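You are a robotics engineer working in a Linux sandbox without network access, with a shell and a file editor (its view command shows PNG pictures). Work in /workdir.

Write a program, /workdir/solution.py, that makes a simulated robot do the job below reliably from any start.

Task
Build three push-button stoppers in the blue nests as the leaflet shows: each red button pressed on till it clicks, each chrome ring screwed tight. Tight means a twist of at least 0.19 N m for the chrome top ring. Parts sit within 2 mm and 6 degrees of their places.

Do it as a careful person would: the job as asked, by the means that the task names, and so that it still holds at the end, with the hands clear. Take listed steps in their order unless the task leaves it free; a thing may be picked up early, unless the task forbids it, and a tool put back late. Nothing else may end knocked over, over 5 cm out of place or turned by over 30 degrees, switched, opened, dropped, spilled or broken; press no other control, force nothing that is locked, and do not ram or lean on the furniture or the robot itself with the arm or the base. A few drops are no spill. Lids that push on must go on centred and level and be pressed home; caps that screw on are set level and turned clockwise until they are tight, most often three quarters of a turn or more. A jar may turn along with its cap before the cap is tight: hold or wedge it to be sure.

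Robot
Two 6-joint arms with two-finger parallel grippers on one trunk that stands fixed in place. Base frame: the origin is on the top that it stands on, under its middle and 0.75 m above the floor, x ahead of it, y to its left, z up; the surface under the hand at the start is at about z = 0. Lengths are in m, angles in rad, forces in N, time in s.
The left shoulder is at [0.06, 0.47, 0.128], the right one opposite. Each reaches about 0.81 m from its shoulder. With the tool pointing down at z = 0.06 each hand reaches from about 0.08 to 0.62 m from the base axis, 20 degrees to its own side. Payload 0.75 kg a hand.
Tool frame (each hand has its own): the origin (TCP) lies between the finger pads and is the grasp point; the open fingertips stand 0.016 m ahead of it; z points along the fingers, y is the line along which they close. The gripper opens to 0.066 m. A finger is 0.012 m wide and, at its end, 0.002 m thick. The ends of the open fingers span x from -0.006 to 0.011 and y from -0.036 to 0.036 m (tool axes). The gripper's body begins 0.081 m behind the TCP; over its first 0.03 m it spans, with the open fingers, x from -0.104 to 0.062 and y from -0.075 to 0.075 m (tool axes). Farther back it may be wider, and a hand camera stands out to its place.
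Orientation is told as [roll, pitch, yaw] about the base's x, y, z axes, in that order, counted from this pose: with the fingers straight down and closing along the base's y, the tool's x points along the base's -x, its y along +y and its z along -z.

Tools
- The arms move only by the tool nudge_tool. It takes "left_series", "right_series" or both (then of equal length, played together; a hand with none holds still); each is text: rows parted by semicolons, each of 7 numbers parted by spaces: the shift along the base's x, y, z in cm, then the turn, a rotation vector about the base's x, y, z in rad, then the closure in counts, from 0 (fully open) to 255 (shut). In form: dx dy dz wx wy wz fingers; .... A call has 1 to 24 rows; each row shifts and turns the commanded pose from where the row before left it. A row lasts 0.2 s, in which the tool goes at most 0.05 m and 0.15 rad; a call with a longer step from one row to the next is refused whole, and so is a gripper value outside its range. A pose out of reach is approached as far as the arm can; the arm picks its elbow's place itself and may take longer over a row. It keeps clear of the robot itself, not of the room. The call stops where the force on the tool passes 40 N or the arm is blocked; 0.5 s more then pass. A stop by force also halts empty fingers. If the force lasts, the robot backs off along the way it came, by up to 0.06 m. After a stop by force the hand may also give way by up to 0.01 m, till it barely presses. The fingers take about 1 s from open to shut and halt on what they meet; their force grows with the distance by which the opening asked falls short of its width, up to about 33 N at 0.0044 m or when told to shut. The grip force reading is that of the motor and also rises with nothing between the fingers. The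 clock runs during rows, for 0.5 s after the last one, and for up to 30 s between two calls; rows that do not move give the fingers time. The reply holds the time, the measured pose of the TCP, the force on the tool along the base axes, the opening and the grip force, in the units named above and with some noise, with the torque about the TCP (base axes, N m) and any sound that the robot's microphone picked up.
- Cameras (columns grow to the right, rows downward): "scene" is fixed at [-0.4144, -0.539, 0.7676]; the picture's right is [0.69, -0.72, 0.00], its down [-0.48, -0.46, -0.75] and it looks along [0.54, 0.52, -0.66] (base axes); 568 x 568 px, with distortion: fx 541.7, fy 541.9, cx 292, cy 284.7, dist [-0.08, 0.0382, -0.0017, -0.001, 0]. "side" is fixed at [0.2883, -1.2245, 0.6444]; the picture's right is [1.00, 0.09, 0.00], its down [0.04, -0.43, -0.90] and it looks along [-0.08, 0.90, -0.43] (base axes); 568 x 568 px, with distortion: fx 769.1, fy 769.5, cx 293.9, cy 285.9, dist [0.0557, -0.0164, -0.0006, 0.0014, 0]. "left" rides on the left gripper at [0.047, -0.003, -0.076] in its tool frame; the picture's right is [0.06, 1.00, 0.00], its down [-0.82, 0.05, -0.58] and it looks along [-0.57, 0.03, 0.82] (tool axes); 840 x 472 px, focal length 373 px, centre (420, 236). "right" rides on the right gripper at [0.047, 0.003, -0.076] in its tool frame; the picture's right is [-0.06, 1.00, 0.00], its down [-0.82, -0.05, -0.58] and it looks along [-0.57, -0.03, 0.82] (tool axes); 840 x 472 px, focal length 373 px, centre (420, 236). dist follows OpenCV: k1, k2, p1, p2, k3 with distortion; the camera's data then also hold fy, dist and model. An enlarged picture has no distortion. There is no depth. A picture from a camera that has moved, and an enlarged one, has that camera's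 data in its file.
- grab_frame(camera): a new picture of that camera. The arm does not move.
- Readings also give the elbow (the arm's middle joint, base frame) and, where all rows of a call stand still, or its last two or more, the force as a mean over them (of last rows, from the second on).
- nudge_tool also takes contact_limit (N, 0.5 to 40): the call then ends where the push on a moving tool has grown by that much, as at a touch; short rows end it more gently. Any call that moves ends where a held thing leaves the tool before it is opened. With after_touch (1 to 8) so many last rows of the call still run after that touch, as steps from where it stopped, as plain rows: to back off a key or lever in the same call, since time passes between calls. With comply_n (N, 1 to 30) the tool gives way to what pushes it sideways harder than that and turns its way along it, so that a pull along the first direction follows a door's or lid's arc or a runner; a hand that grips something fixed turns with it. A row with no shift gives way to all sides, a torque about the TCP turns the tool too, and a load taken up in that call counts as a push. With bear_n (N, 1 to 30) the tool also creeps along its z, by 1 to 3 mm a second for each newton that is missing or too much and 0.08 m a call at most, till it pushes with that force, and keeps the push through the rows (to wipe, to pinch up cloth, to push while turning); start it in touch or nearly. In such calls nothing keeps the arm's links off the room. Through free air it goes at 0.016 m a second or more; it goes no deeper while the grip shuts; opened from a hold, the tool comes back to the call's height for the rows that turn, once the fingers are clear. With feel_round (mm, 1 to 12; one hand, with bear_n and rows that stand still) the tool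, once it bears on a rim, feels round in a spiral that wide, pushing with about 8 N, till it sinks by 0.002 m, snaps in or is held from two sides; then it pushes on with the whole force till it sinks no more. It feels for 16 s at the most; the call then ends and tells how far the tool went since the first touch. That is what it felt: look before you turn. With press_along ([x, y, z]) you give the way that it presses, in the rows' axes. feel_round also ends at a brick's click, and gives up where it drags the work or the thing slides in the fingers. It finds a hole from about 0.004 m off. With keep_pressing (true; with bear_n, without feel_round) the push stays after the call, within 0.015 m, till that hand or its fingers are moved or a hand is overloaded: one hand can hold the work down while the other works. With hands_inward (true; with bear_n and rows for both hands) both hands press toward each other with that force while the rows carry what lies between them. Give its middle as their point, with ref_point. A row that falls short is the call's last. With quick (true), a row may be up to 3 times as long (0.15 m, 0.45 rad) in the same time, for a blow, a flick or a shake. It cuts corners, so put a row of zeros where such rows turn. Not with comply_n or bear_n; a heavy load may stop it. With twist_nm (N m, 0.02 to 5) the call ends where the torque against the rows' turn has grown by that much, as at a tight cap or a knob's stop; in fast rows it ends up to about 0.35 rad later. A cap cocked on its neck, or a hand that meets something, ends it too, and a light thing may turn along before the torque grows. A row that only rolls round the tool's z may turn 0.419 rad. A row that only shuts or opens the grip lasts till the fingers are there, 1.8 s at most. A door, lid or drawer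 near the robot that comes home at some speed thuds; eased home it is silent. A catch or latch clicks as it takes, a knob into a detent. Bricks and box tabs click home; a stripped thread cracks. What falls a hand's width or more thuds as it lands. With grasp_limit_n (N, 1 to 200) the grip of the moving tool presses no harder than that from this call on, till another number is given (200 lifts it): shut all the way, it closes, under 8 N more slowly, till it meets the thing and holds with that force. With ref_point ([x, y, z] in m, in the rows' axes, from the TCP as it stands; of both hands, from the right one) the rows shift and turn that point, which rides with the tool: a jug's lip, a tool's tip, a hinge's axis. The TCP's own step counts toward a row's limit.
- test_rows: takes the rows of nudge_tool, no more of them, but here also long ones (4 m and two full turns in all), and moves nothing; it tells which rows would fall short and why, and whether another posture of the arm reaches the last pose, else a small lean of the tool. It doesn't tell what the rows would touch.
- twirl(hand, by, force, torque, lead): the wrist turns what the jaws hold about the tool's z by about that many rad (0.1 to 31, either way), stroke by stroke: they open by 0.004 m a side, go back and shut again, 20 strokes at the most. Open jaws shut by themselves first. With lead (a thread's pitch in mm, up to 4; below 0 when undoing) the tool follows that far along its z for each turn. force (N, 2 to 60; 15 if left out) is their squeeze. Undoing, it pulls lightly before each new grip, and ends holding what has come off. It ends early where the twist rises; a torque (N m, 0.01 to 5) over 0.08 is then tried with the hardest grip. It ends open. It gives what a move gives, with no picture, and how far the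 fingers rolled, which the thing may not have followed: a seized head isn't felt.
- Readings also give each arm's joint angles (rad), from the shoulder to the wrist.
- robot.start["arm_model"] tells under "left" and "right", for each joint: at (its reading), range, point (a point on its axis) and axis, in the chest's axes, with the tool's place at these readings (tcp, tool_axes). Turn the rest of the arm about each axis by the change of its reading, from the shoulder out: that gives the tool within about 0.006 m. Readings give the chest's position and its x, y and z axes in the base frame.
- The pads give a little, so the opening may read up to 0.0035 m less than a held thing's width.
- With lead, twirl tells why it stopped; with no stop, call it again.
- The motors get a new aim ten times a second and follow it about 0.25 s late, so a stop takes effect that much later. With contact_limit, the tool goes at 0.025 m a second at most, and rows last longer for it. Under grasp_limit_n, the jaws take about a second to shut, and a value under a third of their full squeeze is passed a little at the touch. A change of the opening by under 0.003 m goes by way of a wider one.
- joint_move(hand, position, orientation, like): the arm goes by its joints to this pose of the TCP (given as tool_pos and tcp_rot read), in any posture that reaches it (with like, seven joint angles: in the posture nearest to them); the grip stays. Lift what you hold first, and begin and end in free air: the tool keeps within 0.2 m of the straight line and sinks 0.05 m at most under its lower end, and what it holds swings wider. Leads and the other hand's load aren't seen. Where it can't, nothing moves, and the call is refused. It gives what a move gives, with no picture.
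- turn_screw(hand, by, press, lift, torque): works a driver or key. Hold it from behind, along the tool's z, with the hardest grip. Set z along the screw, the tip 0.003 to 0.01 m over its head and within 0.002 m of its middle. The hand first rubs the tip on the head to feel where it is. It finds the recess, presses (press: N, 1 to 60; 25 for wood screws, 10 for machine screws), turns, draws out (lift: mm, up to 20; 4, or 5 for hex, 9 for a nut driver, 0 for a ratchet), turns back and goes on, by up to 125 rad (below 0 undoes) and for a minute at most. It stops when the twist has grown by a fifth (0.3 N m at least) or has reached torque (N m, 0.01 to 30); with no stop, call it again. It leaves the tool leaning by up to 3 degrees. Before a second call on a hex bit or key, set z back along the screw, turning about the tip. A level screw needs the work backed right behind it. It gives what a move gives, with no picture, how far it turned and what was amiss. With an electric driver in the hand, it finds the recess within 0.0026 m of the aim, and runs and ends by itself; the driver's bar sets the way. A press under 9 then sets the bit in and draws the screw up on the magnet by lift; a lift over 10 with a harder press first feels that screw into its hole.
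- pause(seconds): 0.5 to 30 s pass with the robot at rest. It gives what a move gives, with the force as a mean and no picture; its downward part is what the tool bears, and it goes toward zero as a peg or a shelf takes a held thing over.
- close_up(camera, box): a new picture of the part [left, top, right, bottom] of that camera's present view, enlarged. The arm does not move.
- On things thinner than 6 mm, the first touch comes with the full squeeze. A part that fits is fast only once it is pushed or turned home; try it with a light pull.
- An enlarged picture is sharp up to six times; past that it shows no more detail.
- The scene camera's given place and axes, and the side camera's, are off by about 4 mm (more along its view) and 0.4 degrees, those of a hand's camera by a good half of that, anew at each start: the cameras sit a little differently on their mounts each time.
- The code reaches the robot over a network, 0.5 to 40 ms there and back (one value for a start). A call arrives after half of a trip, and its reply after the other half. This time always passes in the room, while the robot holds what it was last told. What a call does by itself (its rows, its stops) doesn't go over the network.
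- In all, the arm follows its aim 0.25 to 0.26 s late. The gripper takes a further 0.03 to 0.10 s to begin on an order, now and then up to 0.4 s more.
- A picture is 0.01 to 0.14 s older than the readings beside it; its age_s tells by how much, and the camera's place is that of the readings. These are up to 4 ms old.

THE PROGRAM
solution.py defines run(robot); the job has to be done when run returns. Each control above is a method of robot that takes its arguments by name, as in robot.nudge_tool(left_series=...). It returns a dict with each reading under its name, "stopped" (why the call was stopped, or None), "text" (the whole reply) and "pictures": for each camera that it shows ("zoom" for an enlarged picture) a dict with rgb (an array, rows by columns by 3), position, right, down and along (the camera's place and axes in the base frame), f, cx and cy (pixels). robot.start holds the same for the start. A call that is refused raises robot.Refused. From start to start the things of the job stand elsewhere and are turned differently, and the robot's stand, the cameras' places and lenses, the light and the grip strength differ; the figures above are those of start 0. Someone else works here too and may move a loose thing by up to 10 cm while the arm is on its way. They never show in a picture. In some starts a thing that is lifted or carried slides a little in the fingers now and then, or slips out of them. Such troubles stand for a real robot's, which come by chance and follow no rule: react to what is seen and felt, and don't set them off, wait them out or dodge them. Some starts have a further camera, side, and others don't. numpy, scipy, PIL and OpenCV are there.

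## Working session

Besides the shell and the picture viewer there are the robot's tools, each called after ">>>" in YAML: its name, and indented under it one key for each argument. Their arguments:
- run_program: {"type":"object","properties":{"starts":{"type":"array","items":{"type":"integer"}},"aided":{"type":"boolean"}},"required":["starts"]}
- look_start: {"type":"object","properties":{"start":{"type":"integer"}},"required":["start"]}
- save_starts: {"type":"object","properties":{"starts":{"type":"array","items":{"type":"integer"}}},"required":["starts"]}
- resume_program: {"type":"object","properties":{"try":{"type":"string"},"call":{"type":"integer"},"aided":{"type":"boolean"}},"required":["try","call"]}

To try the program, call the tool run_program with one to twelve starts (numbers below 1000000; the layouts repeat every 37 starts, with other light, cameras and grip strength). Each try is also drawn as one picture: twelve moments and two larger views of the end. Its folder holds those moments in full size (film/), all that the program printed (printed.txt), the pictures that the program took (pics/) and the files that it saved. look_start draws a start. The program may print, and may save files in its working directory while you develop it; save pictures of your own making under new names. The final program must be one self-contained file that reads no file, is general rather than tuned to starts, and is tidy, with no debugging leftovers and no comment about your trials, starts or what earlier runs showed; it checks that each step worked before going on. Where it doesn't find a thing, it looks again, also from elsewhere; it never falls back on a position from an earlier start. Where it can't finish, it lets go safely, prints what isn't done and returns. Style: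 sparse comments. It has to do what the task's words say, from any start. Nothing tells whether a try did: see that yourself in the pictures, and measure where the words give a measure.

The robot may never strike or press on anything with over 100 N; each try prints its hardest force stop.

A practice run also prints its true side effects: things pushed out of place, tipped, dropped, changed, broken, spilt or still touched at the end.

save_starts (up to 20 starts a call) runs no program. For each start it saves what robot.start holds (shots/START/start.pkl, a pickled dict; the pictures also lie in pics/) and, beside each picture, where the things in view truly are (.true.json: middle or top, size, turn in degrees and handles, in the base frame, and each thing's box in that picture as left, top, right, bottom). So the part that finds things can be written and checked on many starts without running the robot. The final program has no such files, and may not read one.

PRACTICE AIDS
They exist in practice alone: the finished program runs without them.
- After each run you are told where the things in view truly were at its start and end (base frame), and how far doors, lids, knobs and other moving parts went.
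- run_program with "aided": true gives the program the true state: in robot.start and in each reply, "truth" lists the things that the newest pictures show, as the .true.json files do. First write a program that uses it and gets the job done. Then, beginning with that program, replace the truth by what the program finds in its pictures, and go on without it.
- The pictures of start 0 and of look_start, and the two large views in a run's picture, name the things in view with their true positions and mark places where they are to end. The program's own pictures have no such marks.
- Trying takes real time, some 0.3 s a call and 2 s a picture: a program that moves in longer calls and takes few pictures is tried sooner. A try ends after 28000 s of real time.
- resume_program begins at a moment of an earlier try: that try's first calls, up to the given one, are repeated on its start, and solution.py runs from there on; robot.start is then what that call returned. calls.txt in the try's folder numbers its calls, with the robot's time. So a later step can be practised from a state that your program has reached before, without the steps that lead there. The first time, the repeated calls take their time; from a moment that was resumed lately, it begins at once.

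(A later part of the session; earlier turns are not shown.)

```bash
cd /workdir; cat src/m8_job.py; cat src/dev_log.py
```

```text
# ---------------------------------------------------------------- handling one part

def lower(arm, pose, point, stride=.005):
    """Steers a point down in short steps and tells how far short it ended; where it is held up, it eases off."""
    start, end, pushed = carry(arm.pose, point)[2], carry(pose, point)[2], 0
    aims = list(np.linspace(start, end, int(abs(start - end) / stride) + 2)[1:])
    while aims:
        if arm.steer(raised(pose, aims[0] - end), point)['stopped']:
            raise Failed(f'the {arm.name} hand was stopped')
        short = carry(arm.pose, point)[2] - aims[0]
        if short < .0022:
            aims, pushed = aims[1:], 0
            continue
        pushed += short
        if pushed > .009 or pushed > .004 and arm.force[2] > 7:
            arm.send([np.r_[0, 0, pushed, 0, 0, 0]])
            return aims[0] + short - end
    return carry(arm.pose, point)[2] - end


def line_up(arm, pose, point):
    """Steers till the point is over its place, sinking the last bit as it does so."""
    for height in (.006, .003, .0015, .0005, 0, 0, 0):
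        arm.steer(raised(pose, height), point)
        if height < .002 and distance(carry(arm.pose, point), carry(pose, point)) < .0007:
            return


def withdraw(arm, opening):
    arm.grip(opening)
    arm.move(raised(arm.pose, max(.08 - lowest_tip(arm.pose), .01)), .007, rest=0)
    arm.set_opening(FULL_OPENING)
    arm.move(hover_pose(arm.pose))


class Handling:
    """Takes a part with one hand and keeps track of how it sits between the fingers."""

    def __init__(self, station, part, way):
        self.station, self.part, self.way = station, part, way
        self.arm, self.kind, self.held, self.anchor = way.arm, part.kind, None, None

    @property
    def foot(self):
        return self.held[:3, 3]

    def holding(self):
        return self.held is not None and self.arm.width > .003

    def sight(self):
        """Measures the part afresh; one that is hard to tell from its background is sought where it was."""
        station, part, kind = self.station, self.part, self.kind
        view, before, quality = self.arm.look(), part.pose, part.quality
        if part not in station.observe(view):
            fit = locate(view, kind, before, any_ground=True)
            if fit.support < .5 or not looks_right(view, kind, fit.pose):
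                station.doubt(part, .4)
                raise Failed(f'a {kind.name} is not where it was')
            if part not in station.loose:
                station.loose.append(part)
            station.remember(sighting(view, kind, fit.pose, quality - .2))
        change = abs(step_between(before, part.pose))
        if part.kind is not kind or change[:3].max() > .012 or change[3:].max() > .15 or kind is BODY and not part.lug_seen:
            raise Failed(f'a {kind.name} does not lie as expected')

    def pick(self):
        station, part, way, arm, kind = self.station, self.part, self.way, self.arm, self.kind
        station.call_in(arm)
        arm.set_opening(way.width + .03)
        station.travel(arm, hover_pose(grasp_pose(part, way)))
        self.sight()
        grasp, opening = grasp_pose(part, way), min(way.width + LEEWAY, FULL_OPENING)
        if not arm.can_reach(grasp) or station.clearance(arm, arm.solve(grasp), opening, station.posts(part.middle)) < -.002:
            raise Failed(f'a {kind.name} cannot be taken that way')
        back = (part.top + .006 - lowest_tip(grasp)) / -grasp[2, 2]
        if station.clearance(arm, arm.solve(grasp @ shift(z=-back)), arm.width, station.posts(part.middle)) < .004:
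            arm.grip(opening)
        arm.move(grasp @ shift(z=-back - .004))
        self.sight()
        grasp = grasp_pose(part, way)
        arm.set_opening(opening)
        arm.steer(grasp @ shift(z=-back), PAD)
        if back > .025:
            arm.steer(grasp @ shift(z=-back / 2), PAD)
        arm.steer(grasp @ shift(z=-.005), PAD)
        if lower(arm, grasp, PAD) > .003:
            raise Failed(f'the fingers met something beside a {kind.name}')
        arm.grip(0)
        if abs(arm.width + .001 - way.width) > .0035:
            raise Failed(f'a {kind.name} was not gripped well')
        self.held = held_upright(kind, inverse(arm.pose) @ part.pose)
        self.held[1, 3] -= carry(self.held, [0, 0, way.grip])[1]
        self.anchor = self.held
        station.loose.remove(part)
        self.check_hold()
        start = arm.pose
        for height in (.004, .010):
            arm.steer(raised(start, height), PAD)
        arm.move(carry_pose(start, kind, self.held), .012)
        self.check_hold()

    def check_hold(self):
        """Measures where the part now sits, and tells whether it has slid.

        One picture tells little about range, so that is kept from the last grip or slide."""
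        if not self.holding():
            raise Failed(f'a {self.kind.name} slipped out of the fingers')
        view, kind, before = self.arm.look(), self.kind, self.held
        near = locate_held(view, kind, self.anchor, .001, (5, 3, 2), any_ground=True)
        far = locate_held(view, kind, before, .004, (24, 14, 8, 4, 2, 2))
        fit = far if far.edges > 1.2 * near.edges + 4 else near
        if fit.support > .4:
            was, now = (carry(pose, [0, 0, kind.height / 2]) - view.eye for pose in (view.tool @ self.anchor, fit.pose))
            slid = fit is far or np.linalg.norm(np.cross(was, now)) / np.linalg.norm(now) > .0008
            if slid and before is not self.anchor:
                fit = locate_held(view, kind, inverse(view.tool) @ fit.pose, .003, (3, 2), any_ground=True)
            pose = turned_to_lug(view, fit.pose, .3) if kind is BODY else None
            self.held = inverse(view.tool) @ (fit.pose if pose is None else pose)
            if slid or before is self.anchor:
                self.anchor = self.held.copy()
        change = abs(step_between(before, self.held))
        return change[:3].max() > .001 or change[3:].max() > .04

    def let_go(self):
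        self.held = None
        withdraw(self.arm, self.way.width + .008)

    def aim(self, target):
        return put_pose(self.kind, self.held, target, self.way.put_yaw)

    def bring(self, target, height):
        """Carries the part over the target and lines it up with its foot at the given height."""
        self.station.travel(self.arm, carry_pose(self.aim(target), self.kind, self.held))
        self.check_hold()
        for _ in range(3):
            line_up(self.arm, raised(self.aim(target), height - target[2, 3]), self.foot)
            if not self.check_hold():
                break

    def set_down(self, target):
        self.bring(target, target[2, 3] + .012)
        lower(self.arm, stop_short(raised(self.aim(target), -.001), -.001), self.foot)
        self.part.pose = target
        self.station.loose.append(self.part)
        self.let_go()

    def insert(self, seat):
        """Where the part is held up, it is tried a little off along the line of sight, or with the lug turned."""
        arm, kind, target = self.arm, self.kind, seat
        for search in (1, -1, 2, -2, 0):
            self.bring(target, kind.entry + .003)
            put = stop_short(raised(self.aim(target), -.002), kind.rim)
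            arm.sounds = ''
            short = lower(arm, put, self.foot)
            if self.press() if kind is BUTTON and short < .009 else short < .005:
                return self.let_go()
            arm.move(carry_pose(arm.pose, kind, self.held), .006)
            if self.check_hold():
                target = seat
            elif kind is BODY and short < .014:
                target = seat @ turn(z=.1 * search)
            else:
                target = shift(*carry(turn(z=heading(arm.pose[:, 0])), [.0014 * search, 0, 0])) @ seat
        raise Failed(f'a {kind.name} does not go in')

    def press(self):
        arm, pushed = self.arm, 0
        while 'snap' not in arm.sounds and pushed < .018 and self.holding():
            arm.send([np.r_[0, 0, -.002, 0, 0, 0], np.zeros(6)])
            pushed += .002
        if pushed:
            arm.send([np.r_[0, 0, pushed, 0, 0, 0]])
        return 'snap' in arm.sounds


# ---------------------------------------------------------------- the job

TIGHT = .38


class Job:
    def __init__(self, robot):
        self.station = Station(robot)
        self.planner = Planner(self.station)
        self.fitted, self.tight = self.station.fitted, [False] * 3
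        self.stems = np.zeros((3, 3))
        self.trouble_spot = None

    def seat(self, kind, index):
        guide = .5 if kind in (BODY, RING) else 1
        return shift(*self.stems[index] * guide) @ self.station.nest(index) @ shift(z=kind.seat) @ turn(z=np.pi)

    def inspect(self, view, kind, index):
        nest = self.station.nest(index)
        if kind in (VALVE, GASKET, BODY, SPRING):
            stem = locate_stem(view, nest)
            if stem.support > .7 and distance(stem.pose[:, 3], nest[:, 3]) < .003:
                self.stems[index, :2] = (stem.pose - nest)[:2, 3]
        return shows_seated(view, kind, self.seat(kind, index))

    def easiest(self, poses, extra=lambda arm, pose: 0):
        """The arm and pose, of those given, that strain least."""
        options = [(self.planner.strain(arm, pose, [], FULL_OPENING, self.station.posts(pose[:3, 3])), arm, pose)
                   for arm in self.station.arms for pose in poses]
        options = [(cost + extra(arm, pose), arm, pose) for cost, arm, pose in options if cost < np.inf]
        if not options:
            raise Failed('a nest is out of reach')
        return min(options, key=lambda option: option[0])[1:]

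    def view_nest(self, index):
        """Looks into a nest from the side of its pins."""
        point = carry(self.station.nest(index), [-.005, 0, .125])
        arm, pose = self.easiest([tool_pose(point, yaw) for yaw in (0, .3, -.3, .6, -.6)])
        self.station.call_in(arm)
        self.station.travel(arm, pose)
        return arm.look()

    def screw(self, index):
        """One stroke of the wrist on a ring; tells how far it turned and whether the twist rose to tight."""
        station, point = self.station, carry(self.seat(RING, index), [0, 0, .018])
        arm, pose = self.easiest([tool_pose(point, yaw) for yaw in YAWS], lambda arm, pose: 9 * abs(arm.solve(pose)[5] + 2.5))
        station.call_in(arm)
        station.travel(arm, raised(pose, .03))
        try:
            line_up(arm, raised(pose, .016), np.zeros(3))
            short = lower(arm, pose, np.zeros(3))
            if short < .004:
                arm.grip(0)
            if abs(arm.width + .001 - RING.width) > .003:
                raise Failed('a ring was not gripped for turning')
            first = arm.q[5]
            while arm.q[5] < 2.55 and arm.twist < TIGHT:
                roll = arm.command(arm.q, arm.slack)[:3, 2] * np.clip(TIGHT + .07 - arm.twist, .1, .3)
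                before = arm.q[5]
                if arm.send([np.r_[0, 0, 0, roll], np.zeros(6), np.zeros(6)], bear_n=2)['stopped'] or arm.q[5] < before + .02:
                    break
            return arm.q[5] - first, arm.twist >= TIGHT
        finally:
            withdraw(arm, FULL_OPENING)

    def tighten(self, index):
        turned = 0
        for _ in range(6):
            try:
                angle, tight = self.screw(index)
            except Failed as trouble:
                print(trouble)
                continue
            turned += angle
            if tight:
                return turned > 2 * np.pi
        return False

    def choose(self, kind, count):
        """The next part of a kind: the rightmost of the surest, as the nests are filled from the right."""
        station = self.station
        for quality in (.55, .45):
            if not station.stock(kind, quality):
                station.survey(lambda: station.stock(kind, .55), self.trouble_spot)
        parts = (station.stock(kind, .55) or station.stock(kind))[:count]
        return min(parts, key=lambda part: part.middle[1], default=None)

    def fit(self, part, index):
        kind, goal = part.kind, self.seat(part.kind, index)
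        way = self.planner.route(part, goal)
        if way.arm is None:
            self.station.doubt(part, .4)
            raise Failed(f'a {kind.name} is out of reach')
        handling, place = Handling(self.station, part, way), part.middle
        try:
            handling.pick()
            if way.target is not goal:
                return handling.set_down(way.target)
            handling.insert(goal)
        except Failed:
            self.planner.tried.append((place, way))
            self.trouble_spot = way.arm.pose[:3, 3]
            self.recover(handling)
            raise
        if not self.inspect(way.arm.look(), kind, index) and not self.inspect(self.view_nest(index), kind, index):
            print(f'a {kind.name} is not seen in its place')
        self.count(index)

    def count(self, index):
        self.fitted[index] += 1
        if self.fitted[index] == len(KINDS):
            self.tight[index] = self.tighten(index)

    def recover(self, handling):
        arm, kind = handling.arm, handling.kind
        arm.send([np.zeros(6)] * 4)
        if handling.holding():
            targets = [shift(*spot) @ turn(z=np.pi) for spot in self.planner.free_spots(handling.part, arm.pose)]
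            puts = [(*self.planner.put(arm, kind, handling.held, target, -.001), target) for target in targets]
            for _, handling.way.put_yaw, target in sorted(puts, key=lambda put: put[0]):
                try:
                    if handling.holding():
                        arm.move(carry_pose(arm.pose, kind, handling.held), .008)
                        return handling.set_down(target)
                except Failed as trouble:
                    print(trouble)
        if arm.pose[2, 3] < .11:
            arm.grip(max(handling.way.width + .008, arm.width))
            arm.move(hover_pose(arm.pose), .008)
        arm.grip(FULL_OPENING)
        self.station.observe(arm.look())
        if handling.held is not None:
            for index, count in enumerate(self.fitted):
                near = distance(self.station.nest(index)[:, 3], self.trouble_spot) < .08
                if near and count == KINDS.index(kind) and self.inspect(self.view_nest(index), kind, index):
                    self.count(index)

    def build(self):
        station = self.station
        station.calibrate()
        station.survey(lambda: all(len(station.stock(kind, .55)) >= 3 for kind in KINDS))
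        for level, kind in enumerate(KINDS):
            for _ in range(20):
                nests = [index for index in range(3) if self.fitted[index] == level]
                part = self.choose(kind, len(nests)) if nests else None
                if part is None:
                    break
                try:
                    self.fit(part, nests[0])
                except Failed as trouble:
                    print(trouble)

    def finish(self):
        for arm in self.station.arms:
            arm.grip(FULL_OPENING)
            self.station.park(arm)
        for index, count in enumerate(self.fitted):
            if count < len(KINDS):
                print(f'Not done: stopper {index + 1} lacks its', ', '.join(kind.name for kind in KINDS[count:]))
            elif not self.tight[index]:
                print(f'Not done: the ring of stopper {index + 1} is not screwed down tight')


def run(robot):
    job = Job(robot)
    try:
        job.build()
    except (Failed, robot.Refused) as trouble:
        print(f'Giving up: {trouble}')
    job.finish()


# ---- dev harness
import pickle, traceback, builtins, time
LOG = []
SPY = []
class Spy:
    def __init__(s, r):
        s.r = r; s.start = r.start; s.Refused = r.Refused; s.rec('start', {}, r.start); s.n = 0; s.t = 0; SPY.append(s)
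    def rec(s, name, kw, r):
        d = {k: v for k, v in r.items() if k not in ('pictures', 'text')}
        if name != 'grab_frame' and name != 'start': d.pop('truth', None)
        LOG.append((name, kw, d)); s.t = r.get('time_s', getattr(s, 't', 0))
    def __getattr__(s, name):
        def call(**kw):
            r = getattr(s.r, name)(**kw); s.rec(name, kw, r); s.n += 1; return r
        return call
def note(tag, **kw): LOG.append(('note', tag, kw))
def print(*a, **k):
    note('print', text=' '.join(map(str, a))); builtins.print(f'[{SPY[0].n}]', *a, **k)
_look = Arm.look
def look(self):
    v = _look(self); v.n = self.robot.n; note('view', n=v.n, h=self.name, q=v.q, w=v.opening, offset=self.offset.copy(), mount=self.mount.copy()); return v
Arm.look = look
_calibrate = Station.calibrate
def calibrate(self):
    _calibrate(self); note('cal', jig=self.jig, arms={a.name: (a.offset, a.mount, a.base) for a in self.arms}, leaflet=self.leaflet, wb={a.name: a.white_balance for a in self.arms})
Station.calibrate = calibrate
def traced(cls, name, before=None, after=None):
    f = getattr(cls, name)
    def g(self, *a, **k):
        b = before(self, *a, **k) if before else None
        if b is not None: note(name, **b)
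        r = f(self, *a, **k)
        if after: note(name + '>', **after(self, r, *a, **k))
        return r
    setattr(cls, name, g)
def state(job): return dict(fitted=list(job.fitted), stems=job.stems.copy(), loose=[(p.kind.name, p.pose, p.quality, p.lug_seen) for p in job.station.loose],
                            arms={a.name: (a.slack.copy(), a.closure) for a in job.station.arms})
traced(Job, 'fit', lambda j, part, index: dict(kind=part.kind.name, at=part.middle, index=index, quality=part.quality, state=state(j)))
traced(Job, 'tighten', lambda j, index: dict(index=index, state=state(j)), lambda j, r, index: dict(ok=r))
traced(Job, 'screw', None, lambda j, r, index: dict(angle=r[0], tight=r[1], twists=np.array([l[2][h + '_ft_torque'][2] * 1e-3 for l in LOG[-9:] if l[0] == 'nudge_tool' and 'bear_n' in l[1] for h in SHOULDER if h + '_series' in l[1]])))
traced(Job, 'inspect', None, lambda j, r, view, kind, index: dict(kind=kind.name, index=index, ok=r, stem=j.stems[index].copy()))
traced(Job, 'recover', lambda j, h: dict(kind=h.kind.name))
traced(Station, 'survey', lambda s, *a, **k: {}, lambda s, r, *a, **k: dict(ok=r))
traced(Handling, 'pick', lambda h: dict(kind=h.kind.name, arm=h.arm.name, yaw=h.way.yaw, lean=h.way.lean, put_yaw=h.way.put_yaw, cost=h.way.cost, grip=h.way.grip, target=h.way.target[:3, 3]))
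_sight = Handling.sight
def sight(h):
    ok = False
    try: r = _sight(h); ok = True; return r
    finally: note('sight>', ok=ok, pose=h.part.pose, kind=h.kind.name)
Handling.sight = sight
_check = Handling.check_hold
def check_hold(h):
    before = h.held; r = _check(h); note('hold', kind=h.kind.name, before=before, held=h.held, slid=r, d=step_between(before, h.held)); return r
Handling.check_hold = check_hold
_lower = lower
def lower(arm, pose, point, *a, **k):
    r = _lower(arm, pose, point, *a, **k); note('descend>', short=r, z=carry(arm.pose, point)[2], miss=carry(arm.pose, point) - carry(pose, point)); return r
_line_up = line_up
def line_up(arm, pose, point):
    _line_up(arm, pose, point); note('line_up>', miss=carry(arm.pose, point) - carry(pose, point), tilt=step_between(pose, arm.pose)[3:])
traced(Handling, 'press', None, lambda h, r, *a: dict(ok=r, z=carry(h.arm.pose, h.foot)[2]))
traced(Handling, 'let_go', lambda h: dict(kind=h.kind.name))
_run = run
def run(robot):
    try: _run(Spy(robot))
    except Exception: builtins.print(traceback.format_exc()[-700:])
    finally: pickle.dump(LOG, open('log.pkl', 'wb')); builtins.print('end', SPY[0].n, SPY[0].t)
```

>>> run_program:
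  starts: [0,3,5,9,12,14,16,19]
  aided: true

```text
start 0: the program ran to its end; ended at 680 s after 469 calls; force stops 0; side effects: none; picture: runs/019_start0/film.png
truly, at the start (base frame, m): white stopper valve middle [0.085, -0.021, 0.031], turned 144.0 degrees; orange valve gasket middle [0.265, 0.32, 0.036], turned -90.0 degrees; black stopper body middle [0.286, 0.462, 0.021], turned -46.0 degrees; small steel spring middle [0.499, -0.355, 0.011], turned -7.0 degrees; white stopper valve middle [0.082, 0.137, 0.031], turned 79.0 degrees; orange valve gasket middle [0.265, 0.25, 0.036], turned -90.0 degrees; black stopper body middle [-0.014, 0.164, 0.021], turned -70.0 degrees; small steel spring middle [0.338, -0.008, 0.011], turned 24.0 degrees; white stopper valve middle [0.389, 0.219, 0.031], turned -71.0 degrees; orange valve gasket middle [0.265, 0.18, 0.036], turned -90.0 degrees; black stopper body middle [0.302, 0.086, 0.021], turned -132.0 degrees; small steel spring middle [0.065, -0.075, 0.011], turned -24.0 degrees; red push button middle [0.089, -0.14, 0.008], turned 68.0 degrees; chrome top ring middle [0.34, -0.066, 0.01], turned 171.0 degrees; red push button middle [0.157, -0.226, 0.008], turned -167.0 degrees; chrome top ring middle [0.428, -0.355, 0.01], turned 9.0 degrees
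truly, at the end (base frame, m): white stopper valve middle [0.225, -0.029, 0.041], turned -19.0 degrees; orange valve gasket middle [0.311, 0.31, 0.014], turned -5.0 degrees; black stopper body middle [0.216, 0.495, 0.021], turned 143.0 degrees; small steel spring middle [0.401, -0.28, 0.011], turned 147.0 degrees; white stopper valve middle [-0.008, 0.056, 0.01], turned 63.0 degrees; orange valve gasket middle [0.195, 0.259, 0.014], turned -143.0 degrees; black stopper body middle [-0.014, 0.164, 0.021], turned -70.0 degrees; small steel spring middle [0.338, -0.008, 0.011], turned 31.0 degrees; white stopper valve middle [0.379, 0.013, 0.01], turned -28.0 degrees; orange valve gasket middle [0.292, 0.119, 0.002], turned -75.0 degrees; black stopper body middle [0.301, 0.086, 0.021], turned -131.0 degrees; small steel spring middle [0.145, -0.069, 0.011], turned -47.0 degrees; red push button middle [0.087, -0.142, 0.008], turned 67.0 degrees; chrome top ring middle [0.34, -0.066, 0.01], turned 171.0 degrees; red push button middle [0.382, -0.124, 0.008], turned 26.0 degrees; chrome top ring middle [0.431, -0.306, 0.01], turned 21.0 degrees
end 469 680.0

start 3: the program ran to its end; ended at 687 s after 471 calls; force stops 0; side effects: none; picture: runs/019_start3/film.png
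truly, at the start (base frame, m): white stopper valve middle [0.16, 0.3, 0.031], turned -87.0 degrees; orange valve gasket middle [0.315, 0.42, 0.036], turned -90.0 degrees; black stopper body middle [0.409, 0.468, 0.021], turned -169.0 degrees; small steel spring middle [0.435, 0.154, 0.011], turned -11.0 degrees; white stopper valve middle [0.236, 0.472, 0.031], turned -138.0 degrees; orange valve gasket middle [0.315, 0.35, 0.036], turned -90.0 degrees; black stopper body middle [0.414, 0.312, 0.021], turned 102.0 degrees; small steel spring middle [0.4, 0.138, 0.011], turned -1.0 degrees; white stopper valve middle [0.252, 0.3, 0.031], turned 68.0 degrees; orange valve gasket middle [0.315, 0.28, 0.036], turned -90.0 degrees; black stopper body middle [0.099, 0.215, 0.021], turned -126.0 degrees; small steel spring middle [0.358, -0.053, 0.011], turned 33.0 degrees; red push button middle [0.379, -0.144, 0.008], turned -175.0 degrees; chrome top ring middle [0.375, 0.071, 0.01], turned -29.0 degrees; red push button middle [0.19, -0.249, 0.008], turned 108.0 degrees; chrome top ring middle [0.401, -0.374, 0.01], turned 149.0 degrees
truly, at the end (base frame, m): white stopper valve middle [0.275, 0.069, 0.041], turned -26.0 degrees; orange valve gasket middle [0.338, 0.457, 0.006], turned -29.0 degrees; black stopper body middle [0.446, 0.382, 0.021], turned -158.0 degrees; small steel spring middle [0.451, 0.149, 0.008], turned -62.0 degrees; white stopper valve middle [0.236, 0.472, 0.031], turned -138.0 degrees; orange valve gasket middle [0.319, 0.318, 0.008], turned -104.0 degrees; black stopper body middle [0.395, 0.217, 0.021], turned 32.0 degrees; small steel spring middle [0.328, 0.09, 0.011], turned 0.0 degrees; white stopper valve middle [0.28, 0.343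, 0.013], turned -42.0 degrees; orange valve gasket middle [0.33, 0.224, 0.002], turned 99.0 degrees; black stopper body middle [0.118, 0.17, 0.021], turned -112.0 degrees; small steel spring middle [0.358, -0.053, 0.011], turned 33.0 degrees; red push button middle [0.384, -0.146, 0.008], turned 169.0 degrees; chrome top ring middle [0.375, 0.068, 0.01], turned -25.0 degrees; red push button middle [0.187, -0.245, 0.008], turned 108.0 degrees; chrome top ring middle [0.401, -0.374, 0.01], turned 149.0 degrees
end 471 687.1

start 5: the program ran to its end; ended at 620 s after 416 calls; force stops 0; side effects: none; picture: runs/019_start5/film.png
truly, at the start (base frame, m): white stopper valve middle [0.451, 0.494, 0.031], turned 93.0 degrees; orange valve gasket middle [0.365, 0.37, 0.036], turned -90.0 degrees; black stopper body middle [0.386, 0.448, 0.021], turned 11.0 degrees; small steel spring middle [0.349, -0.396, 0.011], turned -33.0 degrees; white stopper valve middle [0.438, 0.057, 0.031], turned 174.0 degrees; orange valve gasket middle [0.365, 0.3, 0.036], turned -90.0 degrees; black stopper body middle [0.214, 0.289, 0.021], turned 166.0 degrees; small steel spring middle [0.539, -0.277, 0.011], turned -99.0 degrees; white stopper valve middle [0.47, 0.39, 0.031], turned 13.0 degrees; orange valve gasket middle [0.365, 0.23, 0.036], turned -90.0 degrees; black stopper body middle [0.436, -0.012, 0.021], turned -112.0 degrees; small steel spring middle [0.301, -0.209, 0.011], turned 8.0 degrees; red push button middle [0.185, -0.39, 0.008], turned -110.0 degrees; chrome top ring middle [0.441, -0.143, 0.01], turned -84.0 degrees; red push button middle [0.615, -0.312, 0.008], turned -46.0 degrees; chrome top ring middle [0.236, -0.17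, 0.01], turned -175.0 degrees
truly, at the end (base frame, m): white stopper valve middle [0.397, 0.065, 0.01], turned 144.0 degrees; orange valve gasket middle [0.365, 0.37, 0.036], turned -90.0 degrees; black stopper body middle [0.497, 0.399, 0.024], turned -165.0 degrees; small steel spring middle [0.383, -0.278, 0.017], turned -33.0 degrees; white stopper valve middle [0.324, 0.02, 0.041], turned 159.0 degrees; orange valve gasket middle [0.384, 0.286, 0.008], turned -79.0 degrees; black stopper body middle [0.275, 0.351, 0.021], turned 165.0 degrees; small steel spring middle [0.421, 0.015, 0.008], turned -52.0 degrees; white stopper valve middle [0.609, 0.355, 0.01], turned 102.0 degrees; orange valve gasket middle [0.365, 0.23, 0.036], turned -90.0 degrees; black stopper body middle [0.409, -0.028, 0.021], turned -58.0 degrees; small steel spring middle [0.301, -0.213, 0.011], turned 15.0 degrees; red push button middle [0.33, -0.288, 0.011], turned -50.0 degrees; chrome top ring middle [0.44, -0.125, 0.01], turned -86.0 degrees; red push button middle [0.615, -0.312, 0.008], turned -46.0 degrees; chrome top ring middle [0.239, -0.17, 0.01], turned -176.0 degrees
end 416 619.8

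start 9: the program ran to its end; ended at 680 s after 465 calls; force stops 0; side effects: none; picture: runs/019_start9/film.png
truly, at the start (base frame, m): white stopper valve middle [0.361, 0.479, 0.031], turned 8.0 degrees; orange valve gasket middle [0.365, 0.37, 0.036], turned -90.0 degrees; black stopper body middle [0.269, 0.34, 0.021], turned 95.0 degrees; small steel spring middle [0.48, -0.364, 0.011], turned -37.0 degrees; white stopper valve middle [0.251, 0.192, 0.031], turned 146.0 degrees; orange valve gasket middle [0.365, 0.3, 0.036], turned -90.0 degrees; black stopper body middle [0.258, 0.258, 0.021], turned 86.0 degrees; small steel spring middle [0.457, -0.237, 0.011], turned 38.0 degrees; white stopper valve middle [0.445, 0.528, 0.031], turned -101.0 degrees; orange valve gasket middle [0.365, 0.23, 0.036], turned -90.0 degrees; black stopper body middle [0.434, 0.124, 0.021], turned 164.0 degrees; small steel spring middle [0.197, -0.048, 0.011], turned 90.0 degrees; red push button middle [0.179, -0.134, 0.008], turned 138.0 degrees; chrome top ring middle [0.414, -0.118, 0.01], turned 78.0 degrees; red push button middle [0.27, -0.24, 0.008], turned -23.0 degrees; chrome top ring middle [0.58, -0.245, 0.01], turned -156.0 degrees
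truly, at the end (base frame, m): white stopper valve middle [0.391, 0.33, 0.013], turned 40.0 degrees; orange valve gasket middle [0.365, 0.37, 0.036], turned -90.0 degrees; black stopper body middle [0.236, 0.466, 0.021], turned 163.0 degrees; small steel spring middle [0.48, -0.373, 0.008], turned 45.0 degrees; white stopper valve middle [0.325, 0.019, 0.041], turned 56.0 degrees; orange valve gasket middle [0.326, 0.364, 0.002], turned -122.0 degrees; black stopper body middle [0.258, 0.258, 0.021], turned 85.0 degrees; small steel spring middle [0.45, -0.179, 0.011], turned 50.0 degrees; white stopper valve middle [0.437, 0.049, 0.031], turned 179.0 degrees; orange valve gasket middle [0.365, 0.23, 0.036], turned -90.0 degrees; black stopper body middle [0.434, 0.124, 0.021], turned 164.0 degrees; small steel spring middle [0.161, -0.034, 0.008], turned 105.0 degrees; red push button middle [0.18, -0.134, 0.008], turned 135.0 degrees; chrome top ring middle [0.429, -0.122, 0.01], turned 80.0 degrees; red push button middle [0.311, -0.199, 0.008], turned -46.0 degrees; chrome top ring middle [0.201, -0.088, 0.01], turned -157.0 degrees
end 465 679.8

start 12: the program ran to its end; ended at 644 s after 420 calls; force stops 0; side effects: none; picture: runs/019_start12/film.png
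truly, at the start (base frame, m): white stopper valve middle [0.488, 0.42, 0.031], turned -15.0 degrees; orange valve gasket middle [0.365, 0.37, 0.036], turned -90.0 degrees; black stopper body middle [0.291, 0.488, 0.021], turned 28.0 degrees; small steel spring middle [0.138, -0.283, 0.011], turned 114.0 degrees; white stopper valve middle [0.137, 0.159, 0.031], turned -176.0 degrees; orange valve gasket middle [0.365, 0.3, 0.036], turned -90.0 degrees; black stopper body middle [0.466, 0.31, 0.021], turned 34.0 degrees; small steel spring middle [0.292, -0.172, 0.011], turned -80.0 degrees; white stopper valve middle [0.401, 0.126, 0.031], turned -3.0 degrees; orange valve gasket middle [0.365, 0.23, 0.036], turned -90.0 degrees; black stopper body middle [0.448, 0.024, 0.021], turned 155.0 degrees; small steel spring middle [0.223, -0.286, 0.011], turned -24.0 degrees; red push button middle [0.495, -0.334, 0.008], turned -121.0 degrees; chrome top ring middle [0.18, -0.01, 0.01], turned 30.0 degrees; red push button middle [0.304, -0.389, 0.008], turned -37.0 degrees; chrome top ring middle [0.574, -0.161, 0.01], turned -58.0 degrees
truly, at the end (base frame, m): white stopper valve middle [0.488, 0.42, 0.031], turned -15.0 degrees; orange valve gasket middle [0.34, 0.397, 0.007], turned 143.0 degrees; black stopper body middle [0.297, 0.564, 0.021], turned 26.0 degrees; small steel spring middle [0.138, -0.283, 0.011], turned 114.0 degrees; white stopper valve middle [0.137, 0.159, 0.031], turned -176.0 degrees; orange valve gasket middle [0.322, 0.359, 0.002], turned -39.0 degrees; black stopper body middle [0.437, 0.253, 0.021], turned 4.0 degrees; small steel spring middle [0.309, -0.182, 0.008], turned -114.0 degrees; white stopper valve middle [0.325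, 0.021, 0.041], turned -137.0 degrees; orange valve gasket middle [0.276, 0.223, 0.002], turned -151.0 degrees; black stopper body middle [0.438, 0.03, 0.021], turned 168.0 degrees; small steel spring middle [0.223, -0.286, 0.011], turned -24.0 degrees; red push button middle [0.453, -0.217, 0.008], turned -125.0 degrees; chrome top ring middle [0.227, -0.022, 0.01], turned 17.0 degrees; red push button middle [0.317, -0.371, 0.008], turned -38.0 degrees; chrome top ring middle [0.387, -0.11, 0.029], turned 145.0 degrees
end 420 643.5

start 14: the program ran to its end; ended at 723 s after 488 calls; force stops 0; side effects: none; picture: runs/019_start14/film.png
truly, at the start (base frame, m): white stopper valve middle [0.512, 0.371, 0.031], turned -47.0 degrees; orange valve gasket middle [0.315, 0.42, 0.036], turned -90.0 degrees; black stopper body middle [0.4, 0.24, 0.021], turned 151.0 degrees; small steel spring middle [0.31, -0.244, 0.017], turned 101.0 degrees; white stopper valve middle [0.152, 0.262, 0.031], turned 70.0 degrees; orange valve gasket middle [0.315, 0.35, 0.036], turned -90.0 degrees; black stopper body middle [0.425, 0.415, 0.021], turned -170.0 degrees; small steel spring middle [0.078, -0.352, 0.011], turned -51.0 degrees; white stopper valve middle [0.17, 0.206, 0.031], turned -84.0 degrees; orange valve gasket middle [0.315, 0.28, 0.036], turned -90.0 degrees; black stopper body middle [0.216, 0.41, 0.021], turned 114.0 degrees; small steel spring middle [0.232, -0.131, 0.011], turned -2.0 degrees; red push button middle [0.397, 0.061, 0.008], turned 20.0 degrees; chrome top ring middle [0.177, -0.278, 0.01], turned -69.0 degrees; red push button middle [0.524, -0.195, 0.008], turned -32.0 degrees; chrome top ring middle [0.404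, -0.239, 0.01], turned -78.0 degrees
truly, at the end (base frame, m): white stopper valve middle [0.41, 0.333, 0.01], turned -150.0 degrees; orange valve gasket middle [0.342, 0.163, 0.004], turned 169.0 degrees; black stopper body middle [0.382, 0.15, 0.021], turned -161.0 degrees; small steel spring middle [0.401, -0.191, 0.008], turned 101.0 degrees; white stopper valve middle [0.196, 0.282, 0.01], turned 125.0 degrees; orange valve gasket middle [0.346, 0.139, 0.002], turned -61.0 degrees; black stopper body middle [0.427, 0.186, 0.021], turned -134.0 degrees; white stopper valve middle [0.276, 0.07, 0.041], turned -10.0 degrees; orange valve gasket middle [0.312, 0.235, 0.005], turned 36.0 degrees; black stopper body middle [0.216, 0.41, 0.021], turned 114.0 degrees; small steel spring middle [0.232, -0.11, 0.011], turned -4.0 degrees; red push button middle [0.356, 0.01, 0.008], turned 77.0 degrees; chrome top ring middle [0.178, -0.278, 0.01], turned -67.0 degrees; red push button middle [-0.025, -0.314, 0.008], turned -33.0 degrees; chrome top ring middle [0.361, -0.04, 0.01], turned 43.0 degrees; red push button middle [0.382, 0.067, 0.008], turned 135.0 degrees
end 488 723.1

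start 16: the program ran to its end; ended at 720 s after 489 calls; force stops 0; side effects: none; picture: runs/019_start16/film.png
truly, at the start (base frame, m): white stopper valve middle [0.56, 0.348, 0.031], turned 140.0 degrees; orange valve gasket middle [0.315, 0.42, 0.036], turned -90.0 degrees; black stopper body middle [0.404, 0.475, 0.021], turned 144.0 degrees; small steel spring middle [0.134, -0.033, 0.011], turned 173.0 degrees; white stopper valve middle [0.188, 0.011, 0.031], turned 122.0 degrees; orange valve gasket middle [0.315, 0.35, 0.036], turned -90.0 degrees; black stopper body middle [0.294, 0.54, 0.021], turned -28.0 degrees; small steel spring middle [0.236, -0.215, 0.011], turned 85.0 degrees; white stopper valve middle [0.417, 0.375, 0.031], turned -38.0 degrees; orange valve gasket middle [0.315, 0.28, 0.036], turned -90.0 degrees; black stopper body middle [0.39, 0.145, 0.021], turned 16.0 degrees; small steel spring middle [0.532, -0.178, 0.011], turned -142.0 degrees; red push button middle [0.079, -0.274, 0.008], turned -171.0 degrees; chrome top ring middle [0.414, 0.018, 0.01], turned -144.0 degrees; red push button middle [0.05, -0.108, 0.008], turned -1.0 degrees; chrome top ring middle [0.305, -0.422, 0.01], turned 61.0 degrees
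truly, at the end (base frame, m): white stopper valve middle [0.537, 0.344, 0.01], turned 157.0 degrees; orange valve gasket middle [0.356, 0.366, 0.002], turned -119.0 degrees; black stopper body middle [0.34, 0.537, 0.021], turned -19.0 degrees; small steel spring middle [0.134, -0.033, 0.011], turned 173.0 degrees; white stopper valve middle [0.276, 0.07, 0.041], turned -164.0 degrees; orange valve gasket middle [0.315, 0.35, 0.036], turned -84.0 degrees; black stopper body middle [0.441, 0.252, 0.021], turned -119.0 degrees; small steel spring middle [0.244, -0.197, 0.011], turned 73.0 degrees; white stopper valve middle [0.395, 0.284, 0.01], turned -14.0 degrees; orange valve gasket middle [0.347, 0.277, 0.006], turned -75.0 degrees; black stopper body middle [0.39, 0.145, 0.021], turned 16.0 degrees; small steel spring middle [0.459, -0.251, 0.011], turned -141.0 degrees; red push button middle [0.127, -0.161, 0.008], turned 160.0 degrees; chrome top ring middle [0.394, 0.035, 0.01], turned -144.0 degrees; red push button middle [0.054, -0.111, 0.014], turned 0.0 degrees; chrome top ring middle [0.306, -0.422, 0.01], turned 61.0 degrees
end 489 719.7

start 19: the program ran to its end; ended at 592 s after 391 calls; force stops 0; side effects: none; picture: runs/019_start19/film.png
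truly, at the start (base frame, m): white stopper valve middle [0.222, -0.032, 0.031], turned 80.0 degrees; orange valve gasket middle [0.365, 0.37, 0.036], turned -90.0 degrees; black stopper body middle [0.21, 0.408, 0.021], turned 0.0 degrees; small steel spring middle [0.442, -0.444, 0.011], turned -119.0 degrees; white stopper valve middle [0.448, 0.39, 0.031], turned -11.0 degrees; orange valve gasket middle [0.365, 0.3, 0.036], turned -90.0 degrees; black stopper body middle [0.231, 0.229, 0.021], turned 25.0 degrees; small steel spring middle [0.231, -0.356, 0.011], turned 32.0 degrees; white stopper valve middle [0.447, 0.212, 0.031], turned -179.0 degrees; orange valve gasket middle [0.365, 0.23, 0.036], turned -90.0 degrees; black stopper body middle [0.453, 0.088, 0.021], turned 119.0 degrees; small steel spring middle [0.331, -0.413, 0.011], turned -127.0 degrees; red push button middle [0.415, -0.004, 0.008], turned -113.0 degrees; chrome top ring middle [0.462, -0.105, 0.01], turned -5.0 degrees; red push button middle [0.206, 0.085, 0.008], turned 77.0 degrees; chrome top ring middle [0.529, -0.287, 0.01], turned -24.0 degrees
truly, at the end (base frame, m): white stopper valve middle [0.222, -0.032, 0.031], turned 80.0 degrees; orange valve gasket middle [0.377, 0.267, 0.008], turned -65.0 degrees; black stopper body middle [0.21, 0.408, 0.021], turned 0.0 degrees; small steel spring middle [0.415, -0.29, 0.008], turned 26.0 degrees; white stopper valve middle [0.465, 0.256, 0.01], turned 11.0 degrees; orange valve gasket middle [0.365, 0.3, 0.036], turned -90.0 degrees; black stopper body middle [0.104, 0.215, 0.021], turned 126.0 degrees; small steel spring middle [0.261, -0.143, 0.008], turned 166.0 degrees; white stopper valve middle [0.396, 0.145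, 0.01], turned 134.0 degrees; orange valve gasket middle [0.345, 0.232, 0.011], turned -117.0 degrees; black stopper body middle [0.436, 0.086, 0.021], turned 120.0 degrees; small steel spring middle [0.522, -0.363, 0.008], turned 135.0 degrees; red push button middle [0.424, 0.04, 0.008], turned 98.0 degrees; chrome top ring middle [0.462, -0.105, 0.01], turned -5.0 degrees; red push button middle [0.235, 0.128, 0.008], turned 79.0 degrees; chrome top ring middle [0.529, -0.287, 0.01], turned -24.0 degrees
[66] a valve is not where it was
end 391 591.8
```

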